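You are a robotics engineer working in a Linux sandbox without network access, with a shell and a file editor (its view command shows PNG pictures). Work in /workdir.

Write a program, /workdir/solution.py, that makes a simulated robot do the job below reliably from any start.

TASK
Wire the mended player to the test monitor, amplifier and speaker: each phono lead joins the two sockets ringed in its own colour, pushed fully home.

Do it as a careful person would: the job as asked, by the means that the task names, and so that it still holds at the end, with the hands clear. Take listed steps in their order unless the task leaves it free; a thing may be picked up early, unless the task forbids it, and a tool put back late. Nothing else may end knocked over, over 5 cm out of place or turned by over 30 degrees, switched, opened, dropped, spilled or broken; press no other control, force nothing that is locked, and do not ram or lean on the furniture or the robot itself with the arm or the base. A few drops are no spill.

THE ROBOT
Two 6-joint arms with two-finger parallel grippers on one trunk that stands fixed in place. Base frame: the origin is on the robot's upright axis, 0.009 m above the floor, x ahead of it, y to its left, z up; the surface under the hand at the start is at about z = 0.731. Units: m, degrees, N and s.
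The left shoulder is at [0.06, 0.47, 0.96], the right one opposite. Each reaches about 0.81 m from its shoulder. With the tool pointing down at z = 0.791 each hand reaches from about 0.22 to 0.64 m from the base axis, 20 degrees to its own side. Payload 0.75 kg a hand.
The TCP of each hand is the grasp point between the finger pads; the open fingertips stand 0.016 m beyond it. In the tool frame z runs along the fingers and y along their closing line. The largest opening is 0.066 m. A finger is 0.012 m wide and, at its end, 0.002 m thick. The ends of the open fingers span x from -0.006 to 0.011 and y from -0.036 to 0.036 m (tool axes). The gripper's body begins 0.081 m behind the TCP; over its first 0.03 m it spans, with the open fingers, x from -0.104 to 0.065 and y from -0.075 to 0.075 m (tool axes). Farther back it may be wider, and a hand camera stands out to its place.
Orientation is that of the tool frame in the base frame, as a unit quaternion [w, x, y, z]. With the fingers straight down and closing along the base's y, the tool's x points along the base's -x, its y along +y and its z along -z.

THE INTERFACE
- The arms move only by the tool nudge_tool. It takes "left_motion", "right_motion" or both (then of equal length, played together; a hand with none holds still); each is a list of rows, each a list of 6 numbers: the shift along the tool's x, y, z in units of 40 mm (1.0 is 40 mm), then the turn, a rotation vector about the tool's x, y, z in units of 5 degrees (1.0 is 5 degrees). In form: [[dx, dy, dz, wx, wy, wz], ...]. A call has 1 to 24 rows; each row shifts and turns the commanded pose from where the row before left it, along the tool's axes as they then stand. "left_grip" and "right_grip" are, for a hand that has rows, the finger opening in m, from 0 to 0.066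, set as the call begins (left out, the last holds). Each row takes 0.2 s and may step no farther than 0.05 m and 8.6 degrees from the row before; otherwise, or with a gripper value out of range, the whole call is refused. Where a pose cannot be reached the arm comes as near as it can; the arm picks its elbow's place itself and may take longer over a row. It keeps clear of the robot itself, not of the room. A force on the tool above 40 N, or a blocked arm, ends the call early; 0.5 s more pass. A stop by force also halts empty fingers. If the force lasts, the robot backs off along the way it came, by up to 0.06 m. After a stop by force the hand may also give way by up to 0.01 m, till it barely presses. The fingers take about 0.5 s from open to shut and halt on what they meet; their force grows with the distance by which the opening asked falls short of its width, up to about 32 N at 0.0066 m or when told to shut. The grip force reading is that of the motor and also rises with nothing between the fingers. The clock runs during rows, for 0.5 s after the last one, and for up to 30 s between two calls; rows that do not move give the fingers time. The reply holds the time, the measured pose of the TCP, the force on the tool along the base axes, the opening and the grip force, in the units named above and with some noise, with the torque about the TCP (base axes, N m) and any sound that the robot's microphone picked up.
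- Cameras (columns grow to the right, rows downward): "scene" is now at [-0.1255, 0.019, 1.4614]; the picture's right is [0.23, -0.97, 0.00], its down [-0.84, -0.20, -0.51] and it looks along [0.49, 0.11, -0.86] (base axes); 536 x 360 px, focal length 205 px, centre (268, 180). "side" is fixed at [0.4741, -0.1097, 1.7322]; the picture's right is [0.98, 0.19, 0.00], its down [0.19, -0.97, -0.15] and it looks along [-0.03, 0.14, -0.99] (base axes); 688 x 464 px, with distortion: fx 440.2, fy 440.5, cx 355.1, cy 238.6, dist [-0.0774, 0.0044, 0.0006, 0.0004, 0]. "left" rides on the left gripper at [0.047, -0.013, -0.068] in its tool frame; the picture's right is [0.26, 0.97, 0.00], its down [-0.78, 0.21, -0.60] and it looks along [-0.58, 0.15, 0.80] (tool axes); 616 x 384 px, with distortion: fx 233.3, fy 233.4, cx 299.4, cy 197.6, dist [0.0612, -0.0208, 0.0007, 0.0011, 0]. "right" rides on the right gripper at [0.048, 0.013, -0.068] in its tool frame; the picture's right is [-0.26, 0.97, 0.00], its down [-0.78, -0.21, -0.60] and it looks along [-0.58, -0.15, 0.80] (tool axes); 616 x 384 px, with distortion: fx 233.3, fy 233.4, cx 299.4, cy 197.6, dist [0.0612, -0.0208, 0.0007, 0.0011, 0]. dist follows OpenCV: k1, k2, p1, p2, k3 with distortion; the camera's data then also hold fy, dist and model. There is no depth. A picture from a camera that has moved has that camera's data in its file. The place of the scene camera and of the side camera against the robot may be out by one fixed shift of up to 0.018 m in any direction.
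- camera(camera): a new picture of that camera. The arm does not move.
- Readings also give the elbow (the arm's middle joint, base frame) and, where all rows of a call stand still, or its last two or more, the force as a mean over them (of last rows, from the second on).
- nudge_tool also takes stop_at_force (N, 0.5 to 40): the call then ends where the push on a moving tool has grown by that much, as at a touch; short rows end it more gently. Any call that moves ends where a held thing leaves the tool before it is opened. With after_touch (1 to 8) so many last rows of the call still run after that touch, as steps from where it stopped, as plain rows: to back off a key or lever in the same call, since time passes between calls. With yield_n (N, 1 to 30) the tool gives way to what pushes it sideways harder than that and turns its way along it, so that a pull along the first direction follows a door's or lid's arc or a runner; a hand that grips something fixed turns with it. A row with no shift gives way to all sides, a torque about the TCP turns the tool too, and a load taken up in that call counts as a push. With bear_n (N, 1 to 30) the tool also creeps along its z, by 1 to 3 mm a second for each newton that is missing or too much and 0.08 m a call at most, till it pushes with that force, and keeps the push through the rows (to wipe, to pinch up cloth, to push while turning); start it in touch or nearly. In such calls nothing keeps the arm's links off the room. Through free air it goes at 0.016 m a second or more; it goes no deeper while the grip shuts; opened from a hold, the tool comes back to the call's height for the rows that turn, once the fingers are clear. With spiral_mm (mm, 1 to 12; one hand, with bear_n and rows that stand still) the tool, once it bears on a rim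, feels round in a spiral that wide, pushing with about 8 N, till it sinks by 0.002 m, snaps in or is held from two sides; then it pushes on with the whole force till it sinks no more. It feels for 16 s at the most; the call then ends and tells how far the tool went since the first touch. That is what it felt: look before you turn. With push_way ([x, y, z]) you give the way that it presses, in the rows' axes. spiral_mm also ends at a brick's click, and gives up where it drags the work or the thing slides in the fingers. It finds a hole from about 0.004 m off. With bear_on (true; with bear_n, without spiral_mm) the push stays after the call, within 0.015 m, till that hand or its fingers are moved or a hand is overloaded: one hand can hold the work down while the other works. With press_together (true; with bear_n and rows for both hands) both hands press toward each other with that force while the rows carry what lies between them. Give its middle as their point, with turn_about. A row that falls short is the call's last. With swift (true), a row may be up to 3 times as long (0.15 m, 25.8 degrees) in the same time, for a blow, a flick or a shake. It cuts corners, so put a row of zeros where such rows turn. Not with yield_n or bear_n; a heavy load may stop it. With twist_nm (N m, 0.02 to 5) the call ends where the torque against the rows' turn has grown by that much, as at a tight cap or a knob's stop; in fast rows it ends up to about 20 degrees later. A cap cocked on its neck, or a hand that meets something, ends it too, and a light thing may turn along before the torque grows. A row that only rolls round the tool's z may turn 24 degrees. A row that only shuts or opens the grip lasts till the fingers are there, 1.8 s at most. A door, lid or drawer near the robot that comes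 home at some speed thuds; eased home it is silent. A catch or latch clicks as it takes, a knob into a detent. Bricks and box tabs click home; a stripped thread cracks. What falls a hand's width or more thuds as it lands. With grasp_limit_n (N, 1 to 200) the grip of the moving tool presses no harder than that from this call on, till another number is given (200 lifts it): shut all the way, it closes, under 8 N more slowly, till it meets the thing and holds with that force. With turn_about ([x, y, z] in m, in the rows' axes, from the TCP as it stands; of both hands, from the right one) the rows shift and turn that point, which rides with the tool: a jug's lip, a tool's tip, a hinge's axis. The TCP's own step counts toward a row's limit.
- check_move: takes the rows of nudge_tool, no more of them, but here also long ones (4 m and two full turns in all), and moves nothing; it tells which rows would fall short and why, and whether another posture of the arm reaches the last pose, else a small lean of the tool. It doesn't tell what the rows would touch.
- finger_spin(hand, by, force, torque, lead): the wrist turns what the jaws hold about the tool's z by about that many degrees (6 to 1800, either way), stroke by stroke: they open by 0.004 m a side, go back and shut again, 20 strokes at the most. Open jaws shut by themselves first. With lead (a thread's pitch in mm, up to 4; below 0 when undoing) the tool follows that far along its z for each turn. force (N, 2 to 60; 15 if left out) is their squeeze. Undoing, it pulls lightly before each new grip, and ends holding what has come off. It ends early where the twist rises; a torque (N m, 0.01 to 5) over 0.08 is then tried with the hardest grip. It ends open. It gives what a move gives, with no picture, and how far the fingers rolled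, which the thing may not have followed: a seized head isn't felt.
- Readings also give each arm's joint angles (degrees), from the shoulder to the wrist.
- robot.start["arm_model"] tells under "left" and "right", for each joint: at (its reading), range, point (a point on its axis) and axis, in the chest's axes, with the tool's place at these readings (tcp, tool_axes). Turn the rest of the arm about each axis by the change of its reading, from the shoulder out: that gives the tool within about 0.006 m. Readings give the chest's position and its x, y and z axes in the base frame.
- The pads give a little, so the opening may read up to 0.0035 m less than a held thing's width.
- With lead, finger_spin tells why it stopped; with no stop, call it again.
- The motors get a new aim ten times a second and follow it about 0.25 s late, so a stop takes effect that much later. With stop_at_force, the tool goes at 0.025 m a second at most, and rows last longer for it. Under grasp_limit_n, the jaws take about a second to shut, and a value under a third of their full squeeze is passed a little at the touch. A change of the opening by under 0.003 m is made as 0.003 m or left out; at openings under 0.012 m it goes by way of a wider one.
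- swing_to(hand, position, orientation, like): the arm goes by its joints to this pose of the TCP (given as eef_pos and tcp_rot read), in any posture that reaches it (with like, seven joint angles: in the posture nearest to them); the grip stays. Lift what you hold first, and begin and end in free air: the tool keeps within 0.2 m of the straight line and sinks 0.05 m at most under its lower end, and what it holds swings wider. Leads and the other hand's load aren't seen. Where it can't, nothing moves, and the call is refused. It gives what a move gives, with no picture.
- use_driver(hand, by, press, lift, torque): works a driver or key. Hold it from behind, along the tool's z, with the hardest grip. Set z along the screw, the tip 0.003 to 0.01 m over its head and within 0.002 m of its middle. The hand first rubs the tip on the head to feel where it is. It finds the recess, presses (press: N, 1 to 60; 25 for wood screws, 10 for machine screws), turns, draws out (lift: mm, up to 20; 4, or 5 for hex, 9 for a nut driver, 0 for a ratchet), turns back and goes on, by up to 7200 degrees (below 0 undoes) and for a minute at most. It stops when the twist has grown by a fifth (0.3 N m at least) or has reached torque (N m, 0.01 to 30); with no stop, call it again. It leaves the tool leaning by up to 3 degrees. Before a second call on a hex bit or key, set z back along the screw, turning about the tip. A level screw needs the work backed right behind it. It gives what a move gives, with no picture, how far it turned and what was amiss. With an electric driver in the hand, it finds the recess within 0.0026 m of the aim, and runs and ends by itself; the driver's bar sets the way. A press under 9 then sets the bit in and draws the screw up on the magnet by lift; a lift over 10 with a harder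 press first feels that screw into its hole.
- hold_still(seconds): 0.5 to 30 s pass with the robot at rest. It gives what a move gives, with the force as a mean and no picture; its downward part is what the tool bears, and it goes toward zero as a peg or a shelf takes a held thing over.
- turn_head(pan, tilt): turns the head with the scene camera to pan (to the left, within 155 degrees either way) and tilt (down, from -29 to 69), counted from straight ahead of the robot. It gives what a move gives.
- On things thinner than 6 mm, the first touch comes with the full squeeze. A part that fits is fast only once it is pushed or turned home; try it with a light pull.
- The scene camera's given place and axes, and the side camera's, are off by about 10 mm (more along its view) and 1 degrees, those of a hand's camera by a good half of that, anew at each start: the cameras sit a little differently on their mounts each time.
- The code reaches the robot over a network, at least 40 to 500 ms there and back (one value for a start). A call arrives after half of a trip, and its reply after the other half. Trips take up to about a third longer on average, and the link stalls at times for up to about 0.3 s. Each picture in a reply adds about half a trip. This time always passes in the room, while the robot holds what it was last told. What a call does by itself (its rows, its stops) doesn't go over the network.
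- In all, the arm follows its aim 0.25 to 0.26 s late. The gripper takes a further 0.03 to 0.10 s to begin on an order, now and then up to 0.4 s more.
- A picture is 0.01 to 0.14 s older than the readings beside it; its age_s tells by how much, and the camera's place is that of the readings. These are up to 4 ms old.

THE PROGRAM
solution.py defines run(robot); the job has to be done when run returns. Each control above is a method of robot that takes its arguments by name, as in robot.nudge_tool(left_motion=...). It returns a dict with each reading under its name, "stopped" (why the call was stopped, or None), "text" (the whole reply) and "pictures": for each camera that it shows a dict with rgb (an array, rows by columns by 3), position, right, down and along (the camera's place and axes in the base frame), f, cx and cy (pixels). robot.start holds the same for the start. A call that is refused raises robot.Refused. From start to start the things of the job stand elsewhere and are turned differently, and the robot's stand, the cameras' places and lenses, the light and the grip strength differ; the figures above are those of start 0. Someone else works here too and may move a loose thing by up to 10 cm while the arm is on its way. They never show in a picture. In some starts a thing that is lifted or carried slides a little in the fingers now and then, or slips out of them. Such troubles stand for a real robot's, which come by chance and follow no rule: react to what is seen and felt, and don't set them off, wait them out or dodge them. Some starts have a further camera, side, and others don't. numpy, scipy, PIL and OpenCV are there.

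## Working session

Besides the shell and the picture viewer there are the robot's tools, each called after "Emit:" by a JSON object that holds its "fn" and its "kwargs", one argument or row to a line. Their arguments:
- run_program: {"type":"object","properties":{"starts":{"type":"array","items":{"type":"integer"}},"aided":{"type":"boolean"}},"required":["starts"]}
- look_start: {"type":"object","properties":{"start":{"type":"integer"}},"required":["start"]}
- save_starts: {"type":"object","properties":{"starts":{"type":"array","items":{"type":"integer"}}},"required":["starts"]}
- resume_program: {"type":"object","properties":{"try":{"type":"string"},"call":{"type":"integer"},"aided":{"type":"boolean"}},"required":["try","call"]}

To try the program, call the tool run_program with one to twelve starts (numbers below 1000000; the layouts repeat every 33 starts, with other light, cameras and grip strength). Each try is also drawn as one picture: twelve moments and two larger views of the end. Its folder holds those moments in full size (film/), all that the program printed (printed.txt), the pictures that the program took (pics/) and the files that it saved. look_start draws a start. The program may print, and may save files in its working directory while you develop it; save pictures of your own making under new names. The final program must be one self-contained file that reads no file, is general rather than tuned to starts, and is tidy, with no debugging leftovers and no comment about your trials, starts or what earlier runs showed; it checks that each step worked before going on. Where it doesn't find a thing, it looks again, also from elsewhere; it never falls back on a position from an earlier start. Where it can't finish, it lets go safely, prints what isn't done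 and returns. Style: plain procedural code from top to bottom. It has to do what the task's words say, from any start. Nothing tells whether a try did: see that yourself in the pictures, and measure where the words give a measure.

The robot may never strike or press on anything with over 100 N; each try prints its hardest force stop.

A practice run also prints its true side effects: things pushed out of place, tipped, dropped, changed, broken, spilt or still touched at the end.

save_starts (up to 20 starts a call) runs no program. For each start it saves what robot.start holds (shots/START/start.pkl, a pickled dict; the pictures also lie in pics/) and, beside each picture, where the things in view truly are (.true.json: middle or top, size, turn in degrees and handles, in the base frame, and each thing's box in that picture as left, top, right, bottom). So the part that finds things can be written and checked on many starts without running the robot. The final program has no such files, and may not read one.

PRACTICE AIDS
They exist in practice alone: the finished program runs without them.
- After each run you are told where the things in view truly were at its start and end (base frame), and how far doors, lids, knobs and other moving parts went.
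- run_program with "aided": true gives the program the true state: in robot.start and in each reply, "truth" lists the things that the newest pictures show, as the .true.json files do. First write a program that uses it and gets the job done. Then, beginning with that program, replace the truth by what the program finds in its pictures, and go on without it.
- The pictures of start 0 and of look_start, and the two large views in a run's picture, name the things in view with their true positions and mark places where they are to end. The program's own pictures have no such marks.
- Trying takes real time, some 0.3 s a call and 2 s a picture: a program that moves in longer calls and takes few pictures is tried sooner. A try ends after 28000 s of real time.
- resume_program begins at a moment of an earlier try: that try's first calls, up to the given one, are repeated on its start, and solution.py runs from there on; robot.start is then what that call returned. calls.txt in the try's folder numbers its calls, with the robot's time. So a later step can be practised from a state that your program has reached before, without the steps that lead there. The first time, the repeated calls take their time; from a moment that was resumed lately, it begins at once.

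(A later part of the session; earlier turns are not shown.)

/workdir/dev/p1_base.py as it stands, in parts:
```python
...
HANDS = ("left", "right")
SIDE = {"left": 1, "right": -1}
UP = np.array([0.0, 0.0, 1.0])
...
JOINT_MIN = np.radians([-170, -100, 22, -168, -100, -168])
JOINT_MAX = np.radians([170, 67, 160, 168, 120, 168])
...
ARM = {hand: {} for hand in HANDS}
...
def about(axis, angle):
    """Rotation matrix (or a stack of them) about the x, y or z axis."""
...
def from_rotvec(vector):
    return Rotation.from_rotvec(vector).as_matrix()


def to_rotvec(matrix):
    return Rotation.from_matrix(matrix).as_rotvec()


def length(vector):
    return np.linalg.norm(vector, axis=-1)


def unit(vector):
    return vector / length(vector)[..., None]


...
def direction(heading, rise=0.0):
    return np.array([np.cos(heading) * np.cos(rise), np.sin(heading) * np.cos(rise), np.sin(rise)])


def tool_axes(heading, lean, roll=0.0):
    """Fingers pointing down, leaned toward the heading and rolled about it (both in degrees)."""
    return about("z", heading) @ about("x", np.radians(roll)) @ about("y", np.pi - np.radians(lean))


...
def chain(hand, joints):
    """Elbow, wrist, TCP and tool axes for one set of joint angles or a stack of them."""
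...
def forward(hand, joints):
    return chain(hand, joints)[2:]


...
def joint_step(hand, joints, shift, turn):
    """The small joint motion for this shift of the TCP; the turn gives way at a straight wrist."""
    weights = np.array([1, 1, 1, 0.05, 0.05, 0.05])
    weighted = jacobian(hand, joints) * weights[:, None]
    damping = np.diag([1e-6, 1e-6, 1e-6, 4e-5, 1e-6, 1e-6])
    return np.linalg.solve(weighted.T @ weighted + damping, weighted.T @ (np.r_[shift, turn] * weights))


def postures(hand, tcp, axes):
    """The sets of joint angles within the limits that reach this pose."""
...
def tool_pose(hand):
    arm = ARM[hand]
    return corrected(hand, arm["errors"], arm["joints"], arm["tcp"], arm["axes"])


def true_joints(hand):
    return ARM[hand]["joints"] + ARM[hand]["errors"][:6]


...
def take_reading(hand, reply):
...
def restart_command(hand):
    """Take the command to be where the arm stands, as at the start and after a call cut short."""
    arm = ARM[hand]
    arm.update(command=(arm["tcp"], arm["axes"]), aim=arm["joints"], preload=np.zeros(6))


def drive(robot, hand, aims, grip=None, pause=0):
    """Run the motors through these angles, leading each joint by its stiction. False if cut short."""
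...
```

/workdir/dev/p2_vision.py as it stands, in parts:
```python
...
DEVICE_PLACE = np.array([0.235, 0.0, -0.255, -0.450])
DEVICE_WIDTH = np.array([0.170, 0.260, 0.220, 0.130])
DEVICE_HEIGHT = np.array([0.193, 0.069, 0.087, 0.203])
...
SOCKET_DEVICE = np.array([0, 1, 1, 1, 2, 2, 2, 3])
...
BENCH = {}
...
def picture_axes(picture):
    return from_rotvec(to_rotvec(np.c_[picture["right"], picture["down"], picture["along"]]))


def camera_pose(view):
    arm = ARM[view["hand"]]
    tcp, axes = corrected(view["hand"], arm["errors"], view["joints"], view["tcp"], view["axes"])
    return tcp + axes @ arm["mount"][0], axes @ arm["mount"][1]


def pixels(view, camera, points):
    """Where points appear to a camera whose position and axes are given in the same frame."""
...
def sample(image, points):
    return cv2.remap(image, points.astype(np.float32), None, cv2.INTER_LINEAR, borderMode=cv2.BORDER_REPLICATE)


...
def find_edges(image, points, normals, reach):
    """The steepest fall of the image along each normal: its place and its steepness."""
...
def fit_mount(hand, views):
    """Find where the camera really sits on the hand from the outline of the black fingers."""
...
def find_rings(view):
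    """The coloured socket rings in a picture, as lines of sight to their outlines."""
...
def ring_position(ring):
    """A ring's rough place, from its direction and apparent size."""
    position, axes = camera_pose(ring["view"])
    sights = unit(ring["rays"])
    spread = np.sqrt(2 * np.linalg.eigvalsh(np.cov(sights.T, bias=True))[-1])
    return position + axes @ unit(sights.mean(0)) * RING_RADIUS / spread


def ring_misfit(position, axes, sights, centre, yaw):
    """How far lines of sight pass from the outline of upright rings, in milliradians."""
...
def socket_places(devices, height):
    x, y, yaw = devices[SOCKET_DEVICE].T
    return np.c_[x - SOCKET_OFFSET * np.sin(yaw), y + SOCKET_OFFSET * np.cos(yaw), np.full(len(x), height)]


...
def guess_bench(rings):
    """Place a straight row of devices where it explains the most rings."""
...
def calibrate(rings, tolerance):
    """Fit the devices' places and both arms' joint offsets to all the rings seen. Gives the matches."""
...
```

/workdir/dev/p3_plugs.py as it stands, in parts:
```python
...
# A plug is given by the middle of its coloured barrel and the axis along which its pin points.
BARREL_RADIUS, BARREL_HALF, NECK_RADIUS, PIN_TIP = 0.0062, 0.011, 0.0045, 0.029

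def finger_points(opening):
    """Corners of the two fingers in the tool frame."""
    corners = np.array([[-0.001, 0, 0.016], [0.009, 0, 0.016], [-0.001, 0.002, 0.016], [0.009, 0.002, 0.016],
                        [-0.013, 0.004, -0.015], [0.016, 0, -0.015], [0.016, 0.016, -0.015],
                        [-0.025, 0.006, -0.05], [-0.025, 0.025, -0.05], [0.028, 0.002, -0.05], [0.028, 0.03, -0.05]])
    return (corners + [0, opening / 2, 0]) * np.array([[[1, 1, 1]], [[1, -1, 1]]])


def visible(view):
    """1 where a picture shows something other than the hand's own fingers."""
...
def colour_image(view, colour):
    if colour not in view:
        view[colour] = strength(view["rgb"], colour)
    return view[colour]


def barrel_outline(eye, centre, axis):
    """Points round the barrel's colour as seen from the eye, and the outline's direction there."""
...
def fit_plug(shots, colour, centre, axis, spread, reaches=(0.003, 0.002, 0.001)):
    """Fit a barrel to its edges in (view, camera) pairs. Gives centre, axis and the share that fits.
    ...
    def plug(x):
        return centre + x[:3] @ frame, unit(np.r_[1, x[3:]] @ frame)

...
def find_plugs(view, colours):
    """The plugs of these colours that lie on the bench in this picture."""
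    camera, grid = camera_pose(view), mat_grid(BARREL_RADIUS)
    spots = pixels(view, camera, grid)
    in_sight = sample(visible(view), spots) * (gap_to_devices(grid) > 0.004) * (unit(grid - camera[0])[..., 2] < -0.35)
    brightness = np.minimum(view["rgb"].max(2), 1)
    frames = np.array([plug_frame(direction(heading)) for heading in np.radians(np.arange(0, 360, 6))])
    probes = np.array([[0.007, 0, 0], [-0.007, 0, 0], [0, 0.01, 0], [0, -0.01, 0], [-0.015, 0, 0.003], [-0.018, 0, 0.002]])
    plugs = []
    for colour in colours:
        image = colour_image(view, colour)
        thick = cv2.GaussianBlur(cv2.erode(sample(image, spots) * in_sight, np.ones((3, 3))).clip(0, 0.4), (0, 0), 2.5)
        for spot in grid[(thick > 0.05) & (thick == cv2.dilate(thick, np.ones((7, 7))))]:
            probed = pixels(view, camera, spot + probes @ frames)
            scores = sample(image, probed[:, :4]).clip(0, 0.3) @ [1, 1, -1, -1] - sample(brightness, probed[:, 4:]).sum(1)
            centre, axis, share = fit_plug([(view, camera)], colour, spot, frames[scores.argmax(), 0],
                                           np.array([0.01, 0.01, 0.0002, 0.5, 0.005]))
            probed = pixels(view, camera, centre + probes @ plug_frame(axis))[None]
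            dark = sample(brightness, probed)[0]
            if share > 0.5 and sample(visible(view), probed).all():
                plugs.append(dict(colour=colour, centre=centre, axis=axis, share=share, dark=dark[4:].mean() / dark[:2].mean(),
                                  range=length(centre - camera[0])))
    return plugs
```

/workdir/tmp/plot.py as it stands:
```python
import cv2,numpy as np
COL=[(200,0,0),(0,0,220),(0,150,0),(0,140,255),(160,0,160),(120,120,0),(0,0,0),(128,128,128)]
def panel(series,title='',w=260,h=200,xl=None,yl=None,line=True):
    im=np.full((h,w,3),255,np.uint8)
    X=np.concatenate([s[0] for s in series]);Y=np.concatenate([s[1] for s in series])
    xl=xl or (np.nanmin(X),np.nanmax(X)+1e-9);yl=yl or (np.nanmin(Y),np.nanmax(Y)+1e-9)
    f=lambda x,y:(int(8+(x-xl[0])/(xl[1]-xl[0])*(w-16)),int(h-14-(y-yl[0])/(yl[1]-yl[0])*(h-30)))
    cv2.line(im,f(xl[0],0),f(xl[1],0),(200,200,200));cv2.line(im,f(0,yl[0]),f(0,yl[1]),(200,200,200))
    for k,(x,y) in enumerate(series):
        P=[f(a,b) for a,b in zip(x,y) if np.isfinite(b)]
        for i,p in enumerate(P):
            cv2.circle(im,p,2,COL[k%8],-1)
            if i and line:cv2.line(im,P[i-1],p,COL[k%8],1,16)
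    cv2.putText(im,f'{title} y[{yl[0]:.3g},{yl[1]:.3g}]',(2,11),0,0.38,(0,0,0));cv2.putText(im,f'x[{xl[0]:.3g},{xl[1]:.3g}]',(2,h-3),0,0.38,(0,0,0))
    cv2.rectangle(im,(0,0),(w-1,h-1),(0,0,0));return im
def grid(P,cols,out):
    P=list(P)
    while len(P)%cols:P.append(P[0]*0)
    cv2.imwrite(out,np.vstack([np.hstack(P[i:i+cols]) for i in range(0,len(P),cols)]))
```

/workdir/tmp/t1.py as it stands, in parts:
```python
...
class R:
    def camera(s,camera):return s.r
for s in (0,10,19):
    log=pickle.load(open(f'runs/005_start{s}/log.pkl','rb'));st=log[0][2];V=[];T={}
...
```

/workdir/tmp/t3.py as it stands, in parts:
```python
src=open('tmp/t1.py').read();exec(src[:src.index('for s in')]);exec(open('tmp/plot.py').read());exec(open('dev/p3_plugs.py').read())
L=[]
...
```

View /workdir/tmp/a.png

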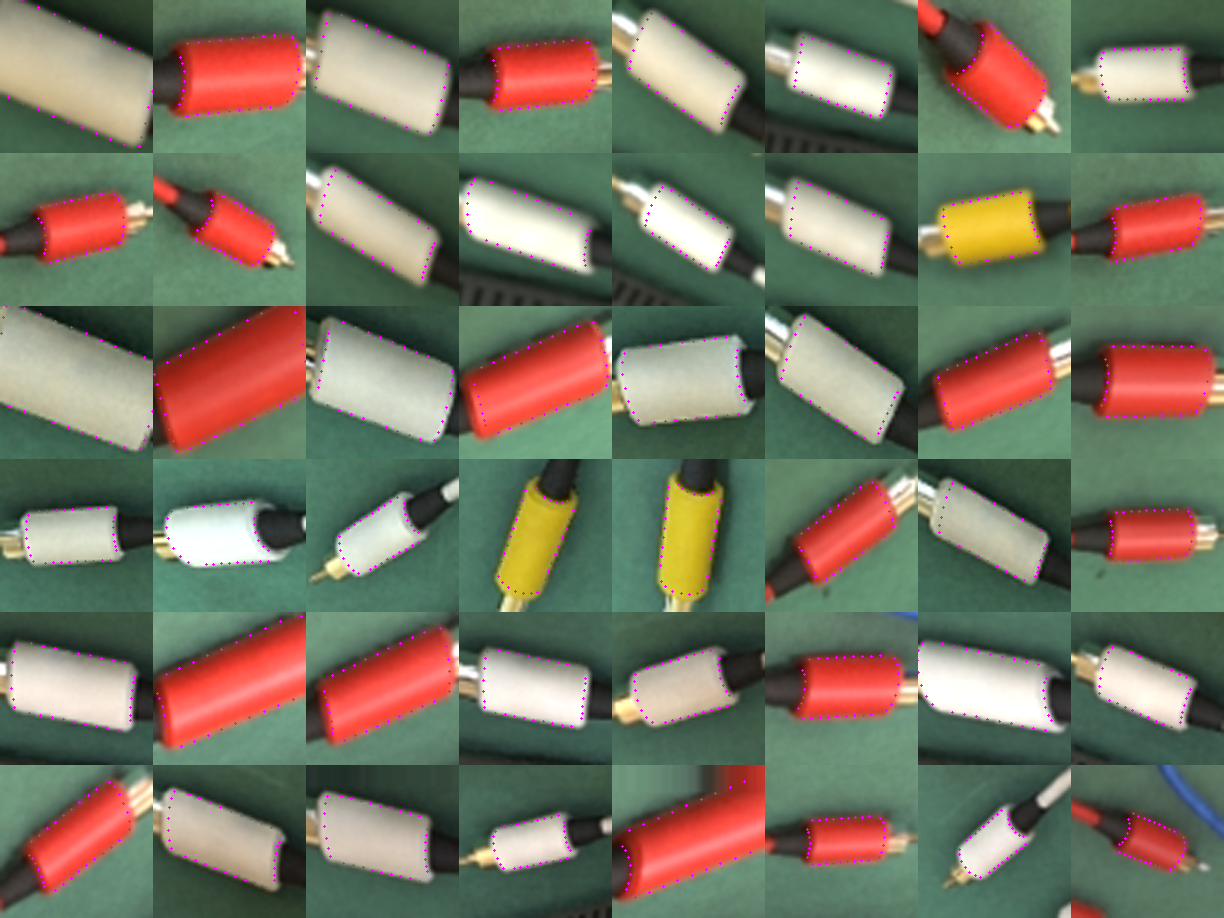

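```bash
cd /workdir && cat > tmp/t4.py <<'E'
src=open('tmp/t1.py').read();exec(src[:src.index('for s in')]);exec(open('tmp/plot.py').read());exec(open('dev/p3_plugs.py').read())
DEBUG=lambda *a:0
for s in (0,10,19):
    exec('if 1:\n'+src[src.index('    log='):src.index('    t=time')])
    for h in HANDS:fit_mount(h,[v for v in V[:22] if v['hand']==h])
    RR=[find_rings(v) for v in V];guess_bench(sum(RR[:6],[]));calibrate(sum(RR[:6],[]),.08);calibrate(sum(RR,[]),.03)
    BARREL_HALF=0.012
    P=[dict(p,v=i) for i,v in enumerate(V) for p in find_plugs(v,('yellow','white','red','blue')) if p['dark']<0.6 and p['range']<0.2 and p['share']>0.6]
    C=[]
    for p in sorted(P,key=lambda p:-p['share']):
        for c in C:
            if c[0]['colour']==p['colour'] and length(c[0]['centre']-p['centre'])<0.02:c.append(p);break
        else:C.append([p])
    for c in C:
        if len(c)<3:continue
        ce,ax,sh=fit_plug([(V[p['v']],camera_pose(V[p['v']])) for p in c],c[0]['colour'],c[0]['centre'],c[0]['axis'],np.array([.01,.01,.01,.5,.1]))
        W=[]
        for p in c:
            v=V[p['v']];cam=camera_pose(v);pts,ways=barrel_outline(cam[0],ce,ax);o=pixels(v,cam,pts);n=unit(pixels(v,cam,pts+1e-4*ways)-o)[:,::-1]*[1,-1]
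            f,_=find_edges(colour_image(v,p['colour']),o,n,4);d=((f-o)*n).sum(1)
            rad=unit(pts-ce-np.outer((pts-ce)@ax,ax));gr=((pixels(v,cam,pts+1e-3*rad)-o)*n).sum(1);ga=abs(((pixels(v,cam,pts+1e-3*ax)-o)*n).sum(1))
            W.append([np.median((d/gr)[:9])+np.median((d/gr)[16:25]),np.median((d/ga)[9:16])+np.median((d/ga)[25:])])
        print(s,c[0]['colour'],len(c),'z %.1f pitch %.1f share %.2f'%((ce[2]-BENCH['table'])*1000,ax[2]*57,sh),np.median(W,0)+[12.4,24],np.std(W,0),np.mean([p['share'] for p in c]).round(2))
E
python3 tmp/t4.py
```

```text
0 white 3 z 8.9 pitch 0.1 share 0.84 [12.84 23.76] [0.05 0.08] 0.93
10 white 4 z 7.5 pitch 0.8 share 0.91 [12.7  23.99] [0.05 0.32] 0.92
```

```bash
cd /workdir && python3 - <<'E'
s=open('dev/p3_plugs.py').read()
s=s.replace("0.0062, 0.011, 0.0045, 0.029","0.0063, 0.012, 0.0043, 0.028").replace("[-0.015, 0, 0.003], [-0.018, 0, 0.002]","[-0.016, 0, 0.002], [-0.019, 0, 0.002]").replace("< -0.35)","< -0.4)")
a=s.index("            dark = sample(brightness, probed)[0]")
s=s[:a]+'''            dark = sample(brightness, probed)[0]
            red, green, _ = sample(view["rgb"], probed)[0, 2:4].T
            if (share > 0.6 and dark[4:].sum() < 0.75 * dark[:2].sum() and any(green > 1.1 * red)
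                    and sample(visible(view), probed[:, [0, 1, 4]]).all()):
                plugs.append(dict(colour=colour, centre=centre, axis=axis, share=share, range=length(centre - camera[0])))
    return plugs
'''
open('dev/p3_plugs.py','w').write(s)
E
cat > dev/p4_moves.py <<'E'


# ------------------------------------------------------- moving among things

# Corners of the gripper's body in the tool frame: bracket, finger rail, camera and motor.
GRIPPER = np.array([[x, y * side, z] for side in (-1, 0, 1) for x, y, z in (
    (-0.062, 0.022, -0.081), (-0.100, 0.022, -0.096), (-0.111, 0.022, -0.117), (-0.075, 0.022, -0.140),
    (-0.022, 0.075, -0.070), (0.028, 0.075, -0.070), (-0.022, 0.075, -0.100), (0.028, 0.075, -0.100),
    (-0.035, 0.040, -0.070), (0.035, 0.040, -0.070), (-0.035, 0.040, -0.100), (0.035, 0.040, -0.100),
    (0.047, 0.022, -0.060), (0.066, 0.022, -0.076), (0.060, 0.022, -0.095),
    (-0.030, 0.030, -0.140), (0.030, 0.030, -0.140), (-0.035, 0.035, -0.180), (0.035, 0.035, -0.180))])
PLATE = (np.array([-0.1, 0, 0.7]), 0.0, np.array([0.29, 0.8, 0.133]))


def gap(points):
    """Distance from the devices, the plugs already in them and the robot's own plate."""
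    boxes = [PLATE] + [([x, y, BENCH["table"]] + 0.1 * direction(yaw), yaw, [0.1, width / 2, height])
                       for (x, y, yaw), width, height in zip(BENCH["devices"], DEVICE_WIDTH, DEVICE_HEIGHT)]
    for socket in BENCH["filled"]:
        place, yaw = socket_pose(socket)
        boxes.append((place - 0.025 * direction(yaw), yaw, [0.025, 0.006, 0.006]))
    beyond = np.array([abs((points - middle) @ about("z", yaw)) - half for middle, yaw, half in boxes])
    return np.min(length(np.maximum(beyond, 0)) + np.minimum(beyond.max(-1), 0), 0)


def socket_pose(socket):
    return socket_places(BENCH["devices"], BENCH["height"])[socket], BENCH["devices"][SOCKET_DEVICE[socket], 2]


def clearance(hand, joints, opening):
    """How far the arm stays from everything; the fingers alone may reach down to the mat."""
    elbow, wrist, tcp, axes = chain(hand, joints)
    points = tcp[..., None, :] + np.vstack([GRIPPER, *finger_points(opening)]) @ np.swapaxes(axes, -1, -2)
    above = points[..., 2] - BENCH["table"] + 0.02 * (np.arange(points.shape[-2]) >= len(GRIPPER))
    forearm = gap(np.linspace(wrist, elbow, 8, axis=-2)) - 0.04
    return np.minimum(np.minimum(gap(points), above).min(-1), forearm.min(-1))


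def moved(hand, joints, tcp, axes):
    """The joint angles near these that put the tool at this pose."""
    for _ in range(8):
        now_tcp, now_axes = forward(hand, joints)
        step = joint_step(hand, joints, tcp - now_tcp, to_rotvec(axes @ now_axes.T))
        joints = np.clip(joints + step / max(1, 4 * abs(step).max()), JOINT_MIN, JOINT_MAX)
    return joints


def glide(hand, start, goal):
    """Joint angles that take the TCP along a straight line while the wrist turns evenly."""
    ends = forward(hand, np.array([start, goal]))[0]
    count = 2 + int(max(length(ends[1] - ends[0]) / 0.025, abs(goal - start).max() / 0.12))
    path, line = np.linspace(start, goal, count), np.linspace(*ends, count)
    for _ in range(5):
        tcp = forward(hand, path[:, None] + 1e-5 * np.eye(4, 6) * [1, 1, 1, 0, 0, 0])[0]
        slopes = (tcp[:, :3] - tcp[:, 3:]) / 1e-5
        path[:, :3] += np.linalg.solve(slopes @ np.swapaxes(slopes, 1, 2) + 0.002 * np.eye(3),
                                       slopes @ (line - tcp[:, 3])[..., None])[..., 0]
        path = np.clip(path, np.minimum(JOINT_MIN, start), np.maximum(JOINT_MAX, start))
    return path


def route(hand, start, goal, opening):
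    """A path between two postures, no higher and no farther back than it needs to be."""
    wanted = min(0.03, *clearance(hand, np.array([start, goal]), opening)) - 0.003
    tried = []
    for rise, back in ((0, 0), (0.04, 0), (0.04, 0.04), (0.08, 0), (0.08, 0.07), (0.14, 0), (0.14, 0.1), (0.22, 0.06)):
        stops = [start, goal]
        if rise:
            for joints in (start, goal):
                tcp, axes = forward(hand, joints)
                via = [max(tcp[0] - back, min(tcp[0], 0.28)), tcp[1], max(tcp[2], BENCH["table"] + 0.05 + rise)]
                stops.insert(-1, moved(hand, joints, np.array(via), axes))
        path = np.vstack([glide(hand, a, b) for a, b in zip(stops, stops[1:])])
        tried.append((clearance(hand, path, opening).min(), path))
        if tried[-1][0] >= wanted:
            break
    DEBUG("route", hand, len(tried), round(wanted, 3), round(max(t[0] for t in tried), 3), np.degrees(goal).round())
    return max(tried, key=lambda entry: entry[0])[1]


def travel(robot, hand, goal, grip=None):
    arm = ARM[hand]
    path = route(hand, true_joints(hand), goal, max(arm["opening"], grip or 0))
    return drive(robot, hand, path[1:] - arm["errors"][:6], grip)


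def best_posture(hand, poses, opening, margin=0.02):
    """Of the first pose that is free and within reach, the posture nearest to the present one."""
    for tcp, axes in poses:
        free = [q for q in postures(hand, np.array(tcp), axes) if clearance(hand, q, opening) > margin]
        if free:
            return min(free, key=lambda q: length(q - true_joints(hand)))
    return None


def step_to(robot, hand, tcp, axes, gain=1.0, stride=0.006):
    """A short straight move by what the tool is still off this pose."""
    joints = true_joints(hand)
    (now_tcp, now_axes), (model_tcp, model_axes) = tool_pose(hand), forward(hand, joints)
    change = moved(hand, joints, model_tcp + tcp - now_tcp, axes @ now_axes.T @ model_axes) - joints
    count = 1 + int(length(tcp - now_tcp) / stride)
    return drive(robot, hand, ARM[hand]["aim"] + gain * np.outer(np.arange(1, count + 1) / count, change))


def settle(robot, hand, tcp, axes, tolerance, rounds=6):
    """Creep up to a pose till the TCP is within the tolerance."""
    for _ in range(rounds):
        off = length(tcp - tool_pose(hand)[0])
        DEBUG("  settle", (tool_pose(hand)[0] - tcp) * 1000, ARM[hand]["force"])
        if off < tolerance:
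            return True
        step_to(robot, hand, tcp, axes, max(0.5, 1 - 0.001 / off))
    return False
E
cat > dev/debug.py <<'E'


# ---- dev-only logging
import pickle as _pk, traceback as _tb
np.set_printoptions(precision=1, suppress=True, linewidth=200)
LOG = []; TRUTH = {}; NCALL = [0]
def DEBUG(*a): print('[%d]' % NCALL[0], *[round(float(x), 3) if isinstance(x, (float, np.floating)) else x for x in a])
def KEEP(kind, **k):
    import copy
    LOG.append(dict(kind=kind, call=NCALL[0], arm=copy.deepcopy(ARM), bench=copy.deepcopy({a: b for a, b in BENCH.items() if a not in ('rings',)}), truth=TRUTH.get('all'), **k))
class _R:
    def __init__(s, r): s._r = r; s.start = r.start; s.Refused = r.Refused
    def __getattr__(s, n):
        f = getattr(s._r, n)
        def g(**k):
            r = f(**k); NCALL[0] += 1
            if n == 'camera':
                TRUTH['all'] = r.get('truth'); TRUTH['raw'] = r['pictures'][k['camera']]['rgb']
            else:
                extra = [l for l in r['text'].split('\n') if l and not l.startswith(('left_', 'right_', 'chest', 'head', 't:'))]
                if r.get('stopped') or extra: DEBUG('  !!', r.get('stopped'), extra)
            return r
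        return g
_tp = take_picture
def take_picture(robot, hand):
    v = _tp(robot, hand); v['id'] = NCALL[0]
    KEEP('view', view={k: x for k, x in v.items() if k != 'rgb'}, scale=float(v['rgb'].mean() / TRUTH['raw'].mean()))
    return v
_run = run
def run(robot):
    try: _run(_R(robot))
    except Exception: print(_tb.format_exc())
    KEEP('end'); _pk.dump(LOG, open('log.pkl', 'wb')); print(' ' * 3000)
E
cat > dev/e4.py <<'E'


def park(robot, hand):
    travel(robot, hand, best_posture(hand, [([0.29, 0.40 * SIDE[hand], 1.02], tool_axes(0, 15))], 0.066, 0), 0.066)

def survey(robot):
    for hand in HANDS:
        take_reading(hand, robot.start)
        restart_command(hand)
        arm, picture = ARM[hand], robot.start["pictures"][hand]
        mount = (picture["position"] - arm["tcp"]) @ arm["axes"], arm["axes"].T @ picture_axes(picture)
        arm.update(given_mount=mount, mount=mount, errors=np.zeros(12))
    BENCH.update(devices=np.c_[np.full(4, 0.42), DEVICE_PLACE, np.zeros(4)], height=0.78, table=0.74, filled=set())
    views = []
    def look(hand, poses):
        q = best_posture(hand, poses, 0.066)
        if q is None: return DEBUG('no pose', poses[0][0])
        travel(robot, hand, q, 0.066)
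        views.append(take_picture(robot, hand))
    for hand in HANDS:
        s = SIDE[hand]
        for y, heading, lean in ((0.16, -60, 10), (0.13, 0, 38), (0.30, 0, 36)):
            look(hand, [([0.30, y * s, 0.94], tool_axes(np.radians(heading * s), lean))])
        fit_mount(hand, [v for v in views if v['hand'] == hand])
    rings = [r for v in views for r in find_rings(v)]
    guess_bench(rings); calibrate(rings, 0.08); calibrate(rings, 0.04)
    n = len(views)
    for hand, sockets in (("left", (0, 1, 2)), ("right", (7, 6, 5))):
        s = SIDE[hand]
        for socket, heading, lean, back, up in ((sockets[0], 0, 45, 0.10, 0.07), (sockets[1], 0, 35, 0.08, 0.07), (sockets[2], -45, 30, 0.13, 0.09)):
            place, yaw = socket_pose(socket); h = yaw + np.radians(heading * s)
            look(hand, [(place - (back + more) * direction(h) + (up + more) * UP, tool_axes(h, lean)) for more in (0, 0.02, 0.04)])
        x = (BENCH['devices'][1, 0] + 0.2) / 2
        for y in (0.12, 0.26):
            look(hand, [([x, y * s, z], tool_axes(-np.pi / 2 * s, 0)) for z in (0.89, 0.92, 0.95)])
        park(robot, hand)
        fit_mount(hand, [v for v in views if v['hand'] == hand])
    rings += [r for v in views[n:] for r in find_rings(v)]
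    calibrate(rings, 0.04)
    for h in HANDS: DEBUG(h, ARM[h]['errors'] * np.repeat([57.3, 57.3, 1000, 57.3], 3), (ARM[h]['mount'][0] - ARM[h]['given_mount'][0]) * 1000)
    plugs = []
    for p in sorted((p for v in views for p in find_plugs(v, ("yellow", "white", "red", "blue"))), key=lambda p: p['range']):
        if all(length(p['centre'] - o['centre']) > 0.012 for o in plugs): plugs.append(p); DEBUG(p['colour'], p['centre'] * 1000, heading_of(p['axis']) * 57.3, p['share'], p['range'])
    return plugs

def heading_of(a): return np.arctan2(a[1], a[0])
GRIP = np.array([0.004, 0, 0.0135])
def truth(col): return [(t['centre'], t['yaw'], t['tilt']) for t in TRUTH['all'] or [] if t['name'] == col + ' phono plug']

def do(robot, hand, plug, socket, lean):
    col = plug['colour']; arm = ARM[hand]
    def grasp():
        axes = tool_axes(heading_of(plug['axis']), lean)
        return plug['centre'] - axes @ GRIP, axes
    tcp, axes = grasp()
    q = best_posture(hand, [(tcp, axes)], 0.028, 0.004)
    if q is None: return DEBUG('cannot', col)
    travel(robot, hand, moved(hand, q, tcp + 0.045 * UP, axes), 0.028)
    shots = []
    for up in (0.018, 0):
        v = take_picture(robot, hand); shots.append((v, camera_pose(v)))
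        c, a, sh = fit_plug(shots, col, plug['centre'], plug['axis'], np.array([.01, .01, .003, .3, .03]), (0.005, 0.003, 0.002, 0.001))
        DEBUG('fit', (c - plug['centre']) * 1000, (c[2] - BENCH['table']) * 1000, (a - plug['axis']) * 57, sh, truth(col)); plug.update(centre=c, axis=a)
        tcp, axes = grasp(); settle(robot, hand, tcp + up * UP, axes, 0.0012 + up / 10)
    take_picture(robot, hand)
    drive(robot, hand, [], 0.0, 2); DEBUG('shut', arm['opening'] * 1000, arm['force'])
    take_picture(robot, hand); DEBUG(truth(col))
    t, A = tool_pose(hand); held = (plug['centre'] - t) @ A * [1, 0, 1], unit(plug['axis'] @ A * [1, 0, 1])
    step_to(robot, hand, tcp + 0.045 * UP, axes, stride=0.012)
    def measure(held):
        v = take_picture(robot, hand); cam = camera_pose(v); A = cam[1] @ arm['mount'][1].T; t = cam[0] - A @ arm['mount'][0]
        c, a, sh = fit_plug([(v, cam)], col, t + A @ held[0], A @ held[1], np.array([.002, .001, .002, .02, .05]))
        new = (c - t) @ A, a @ A
        DEBUG('held', new[0] * 1000, (new[0] - held[0]) * 1000, (new[1] - held[1]) * 57, sh, truth(col))
        return new, v
    held, v = measure(held)
    place, yaw = socket_pose(socket); n = direction(yaw)
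    def pose(gap, dz=0):
        A = tool_axes(yaw, lean); a = A @ held[1]; A = from_rotvec(np.cross(a, n)) @ A
        return place - (gap + PIN_TIP) * n + dz * UP - A @ held[0], A
    q = best_posture(hand, [pose(0.04, 0.03)], 0.013, 0.002)
    if q is None: return DEBUG('cannot 2', col)
    travel(robot, hand, q)
    for g, dz in ((0.02, 0.02), (0.012, 0), (0.005, 0), (0.002, 0), (-0.002, 0), (-0.006, 0), (-0.012, 0), (-0.018, 0), (-0.024, 0)):
        _, v = measure(held)
        for ring in find_rings(v):
            if ring['colour'] == col and length(ring_position(ring) - place) < 0.03:
                cam = camera_pose(v)
                r = least_squares(lambda x: np.r_[ring_misfit(*cam, ring['rays'], place + x[:3], yaw + x[3]), x[3] / 0.01], np.zeros(4), x_scale='jac')
                DEBUG('ring', r.x * [1000, 1000, 1000, 57.3], np.std(r.fun)); place = place + r.x[:3]
        settle(robot, hand, *pose(g, dz), 0.0008 + dz / 5, 8 if g > 0 else 1)
        DEBUG('at', g, (tool_pose(hand)[0] - pose(0)[0]) * 1000, arm['force'], arm['opening'] * 1000)
    measure(held)
    drive(robot, hand, [arm['joints']], None, 1)
    drive(robot, hand, [], 0.03, 2); take_picture(robot, hand); DEBUG('open', truth(col))
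    t, A = tool_pose(hand); step_to(robot, hand, t - 0.02 * n + 0.04 * UP, A, stride=0.012); take_picture(robot, hand); DEBUG('end', truth(col))
    BENCH['filled'].add(socket)

def run(robot):
    plugs = survey(robot)
    for hand, col, socket, lean in (('left', 'yellow', 1, 25), ('right', 'blue', 6, 40)):
        do(robot, hand, max((p for p in plugs if p['colour'] == col), key=lambda p: p['centre'][0]), socket, lean)
        park(robot, hand)
E
cat > dev/mk.sh <<'E'
#!/bin/sh
# mk.sh task_part [debug]
cd /workdir; cat dev/p1_base.py dev/p2_vision.py dev/p3_plugs.py dev/p4_moves.py "$@" > solution.py; python3 -c "import ast;ast.parse(open('solution.py').read())"
E
chmod +x dev/mk.sh; dev/mk.sh dev/e4.py dev/debug.py
```

```text
(no output)
```

Emit:
{"fn": "run_program", "kwargs": {
  "starts": [0,10,19],
  "aided": true
}}

```text
start 0: the program ran to its end; ended at 164 s after 136 calls; force stops 1, the hardest at 40 N; side effects: none; picture: runs/007_start0/film.png
truly, at the start (base frame, m): yellow phono lead middle [0.365, 0.254, 0.734]; yellow phono plug middle [0.289, 0.137, 0.737], turned -25.0 degrees; yellow phono plug middle [0.329, 0.12, 0.737], turned -28.0 degrees; white phono lead middle [0.468, 0.198, 0.734]; white phono plug middle [0.454, 0.067, 0.737], turned 170.0 degrees; white phono plug middle [0.497, 0.058, 0.737], turned -13.0 degrees; red phono lead middle [0.392, -0.228, 0.734]; red phono plug middle [0.431, -0.095, 0.737], turned -27.0 degrees; red phono plug middle [0.471, -0.113, 0.737], turned 159.0 degrees; blue phono lead middle [0.297, -0.151, 0.734]; blue phono plug middle [0.334, -0.017, 0.737], turned 156.0 degrees; blue phono plug middle [0.374, -0.035, 0.737], turned 156.0 degrees; test monitor middle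 [0.606, 0.33, 0.828], turned -86.0 degrees; mended player middle [0.62, 0.09, 0.766], turned -90.0 degrees; test amplifier middle [0.622, -0.165, 0.775], turned -90.0 degrees; test speaker middle [0.606, -0.384, 0.833], turned -102.0 degrees
truly, at the end (base frame, m): yellow phono lead middle [0.388, 0.251, 0.737]; yellow phono plug middle [0.289, 0.137, 0.737], turned 156.0 degrees; yellow phono plug middle [0.51, 0.162, 0.765], turned -61.0 degrees; white phono lead middle [0.468, 0.198, 0.734]; white phono plug middle [0.454, 0.067, 0.737], turned 170.0 degrees; white phono plug middle [0.497, 0.058, 0.737], turned -13.0 degrees; red phono lead middle [0.392, -0.228, 0.734]; red phono plug middle [0.431, -0.095, 0.737], turned -25.0 degrees; red phono plug middle [0.471, -0.113, 0.737], turned -25.0 degrees; blue phono lead middle [0.332, -0.193, 0.735]; blue phono plug middle [0.334, -0.017, 0.737], turned 156.0 degrees; blue phono plug middle [0.513, -0.234, 0.758], turned -150.0 degrees; test speaker middle [0.606, -0.384, 0.833], turned -102.0 degrees; test monitor middle [0.606, 0.33, 0.828], turned -86.0 degrees

start 10: the program ran to its end; ended at 150 s after 133 calls; force stops 1, the hardest at 40 N; side effects: none; picture: runs/007_start10/film.png
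truly, at the start (base frame, m): yellow phono lead middle [0.367, 0.332, 0.736]; yellow phono plug middle [0.345, 0.194, 0.74], turned -1.0 degrees; yellow phono plug middle [0.389, 0.194, 0.74], turned -4.0 degrees; white phono lead middle [0.462, 0.247, 0.736]; white phono plug middle [0.423, 0.113, 0.74], turned 174.0 degrees; white phono plug middle [0.466, 0.108, 0.74], turned -11.0 degrees; red phono lead middle [0.47, -0.237, 0.736]; red phono plug middle [0.425, -0.105, 0.74], turned 8.0 degrees; red phono plug middle [0.468, -0.098, 0.74], turned -166.0 degrees; blue phono lead middle [0.349, -0.238, 0.736]; blue phono plug middle [0.329, -0.1, 0.74], turned 180.0 degrees; blue phono plug middle [0.373, -0.101, 0.74], turned 180.0 degrees; test monitor middle [0.608, 0.306, 0.83], turned -86.0 degrees; mended player middle [0.635, 0.067, 0.768], turned -91.0 degrees
truly, at the end (base frame, m): yellow phono lead middle [0.411, 0.264, 0.74]; yellow phono plug middle [0.343, 0.192, 0.74], turned 16.0 degrees; yellow phono plug middle [0.528, 0.141, 0.766], turned 43.0 degrees; white phono lead middle [0.462, 0.247, 0.736]; white phono plug middle [0.423, 0.113, 0.74], turned 173.0 degrees; white phono plug middle [0.466, 0.108, 0.74], turned -11.0 degrees; red phono lead middle [0.47, -0.237, 0.736]; red phono plug middle [0.425, -0.105, 0.74], turned 8.0 degrees; red phono plug middle [0.468, -0.098, 0.74], turned -166.0 degrees; blue phono lead middle [0.36, -0.266, 0.739]; blue phono plug middle [0.329, -0.103, 0.74], turned 1.0 degrees; blue phono plug middle [0.522, -0.256, 0.765], turned -149.0 degrees; test monitor middle [0.608, 0.306, 0.83], turned -86.0 degrees; test speaker middle [0.613, -0.383, 0.835], turned -92.0 degrees

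start 19: the program ran to its end; ended at 194 s after 134 calls; force stops 0; side effects: none; picture: runs/007_start19/film.png
truly, at the start (base frame, m): yellow phono lead middle [0.31, 0.235, 0.733]; yellow phono plug middle [0.335, 0.098, 0.736], turned 19.0 degrees; yellow phono plug middle [0.376, 0.113, 0.736], turned 16.0 degrees; white phono lead middle [0.469, 0.235, 0.733]; white phono plug middle [0.448, 0.097, 0.736], turned -178.0 degrees; white phono plug middle [0.492, 0.098, 0.736], turned -3.0 degrees; red phono lead middle [0.493, -0.22, 0.733]; red phono plug middle [0.447, -0.089, 0.736], turned 8.0 degrees; red phono plug middle [0.491, -0.081, 0.736], turned -167.0 degrees; blue phono lead middle [0.396, -0.151, 0.733]; blue phono plug middle [0.374, -0.024, 0.736], turned -162.0 degrees; blue phono plug middle [0.416, -0.01, 0.736], turned -162.0 degrees; test amplifier middle [0.636, -0.14, 0.774], turned -85.0 degrees; test monitor middle [0.592, 0.343, 0.827], turned -85.0 degrees; test speaker middle [0.634, -0.347, 0.832], turned -92.0 degrees; mended player middle [0.615, 0.114, 0.765], turned -85.0 degrees
truly, at the end (base frame, m): yellow phono lead middle [0.349, 0.23, 0.736]; yellow phono plug middle [0.335, 0.098, 0.736], turned 20.0 degrees; yellow phono plug middle [0.501, 0.174, 0.762], turned -42.0 degrees; white phono lead middle [0.469, 0.235, 0.733]; white phono plug middle [0.448, 0.097, 0.736], turned -178.0 degrees; white phono plug middle [0.492, 0.098, 0.736], turned -3.0 degrees; red phono lead middle [0.493, -0.22, 0.733]; red phono plug middle [0.447, -0.089, 0.736], turned 8.0 degrees; red phono plug middle [0.491, -0.081, 0.736], turned -167.0 degrees; blue phono lead middle [0.404, -0.208,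 0.736]; blue phono plug middle [0.374, -0.024, 0.736], turned -163.0 degrees; blue phono plug middle [0.533, -0.219, 0.763], turned 133.0 degrees; test monitor middle [0.592, 0.343, 0.827], turned -85.0 degrees; test speaker middle [0.634, -0.347, 0.832], turned -92.0 degrees
```

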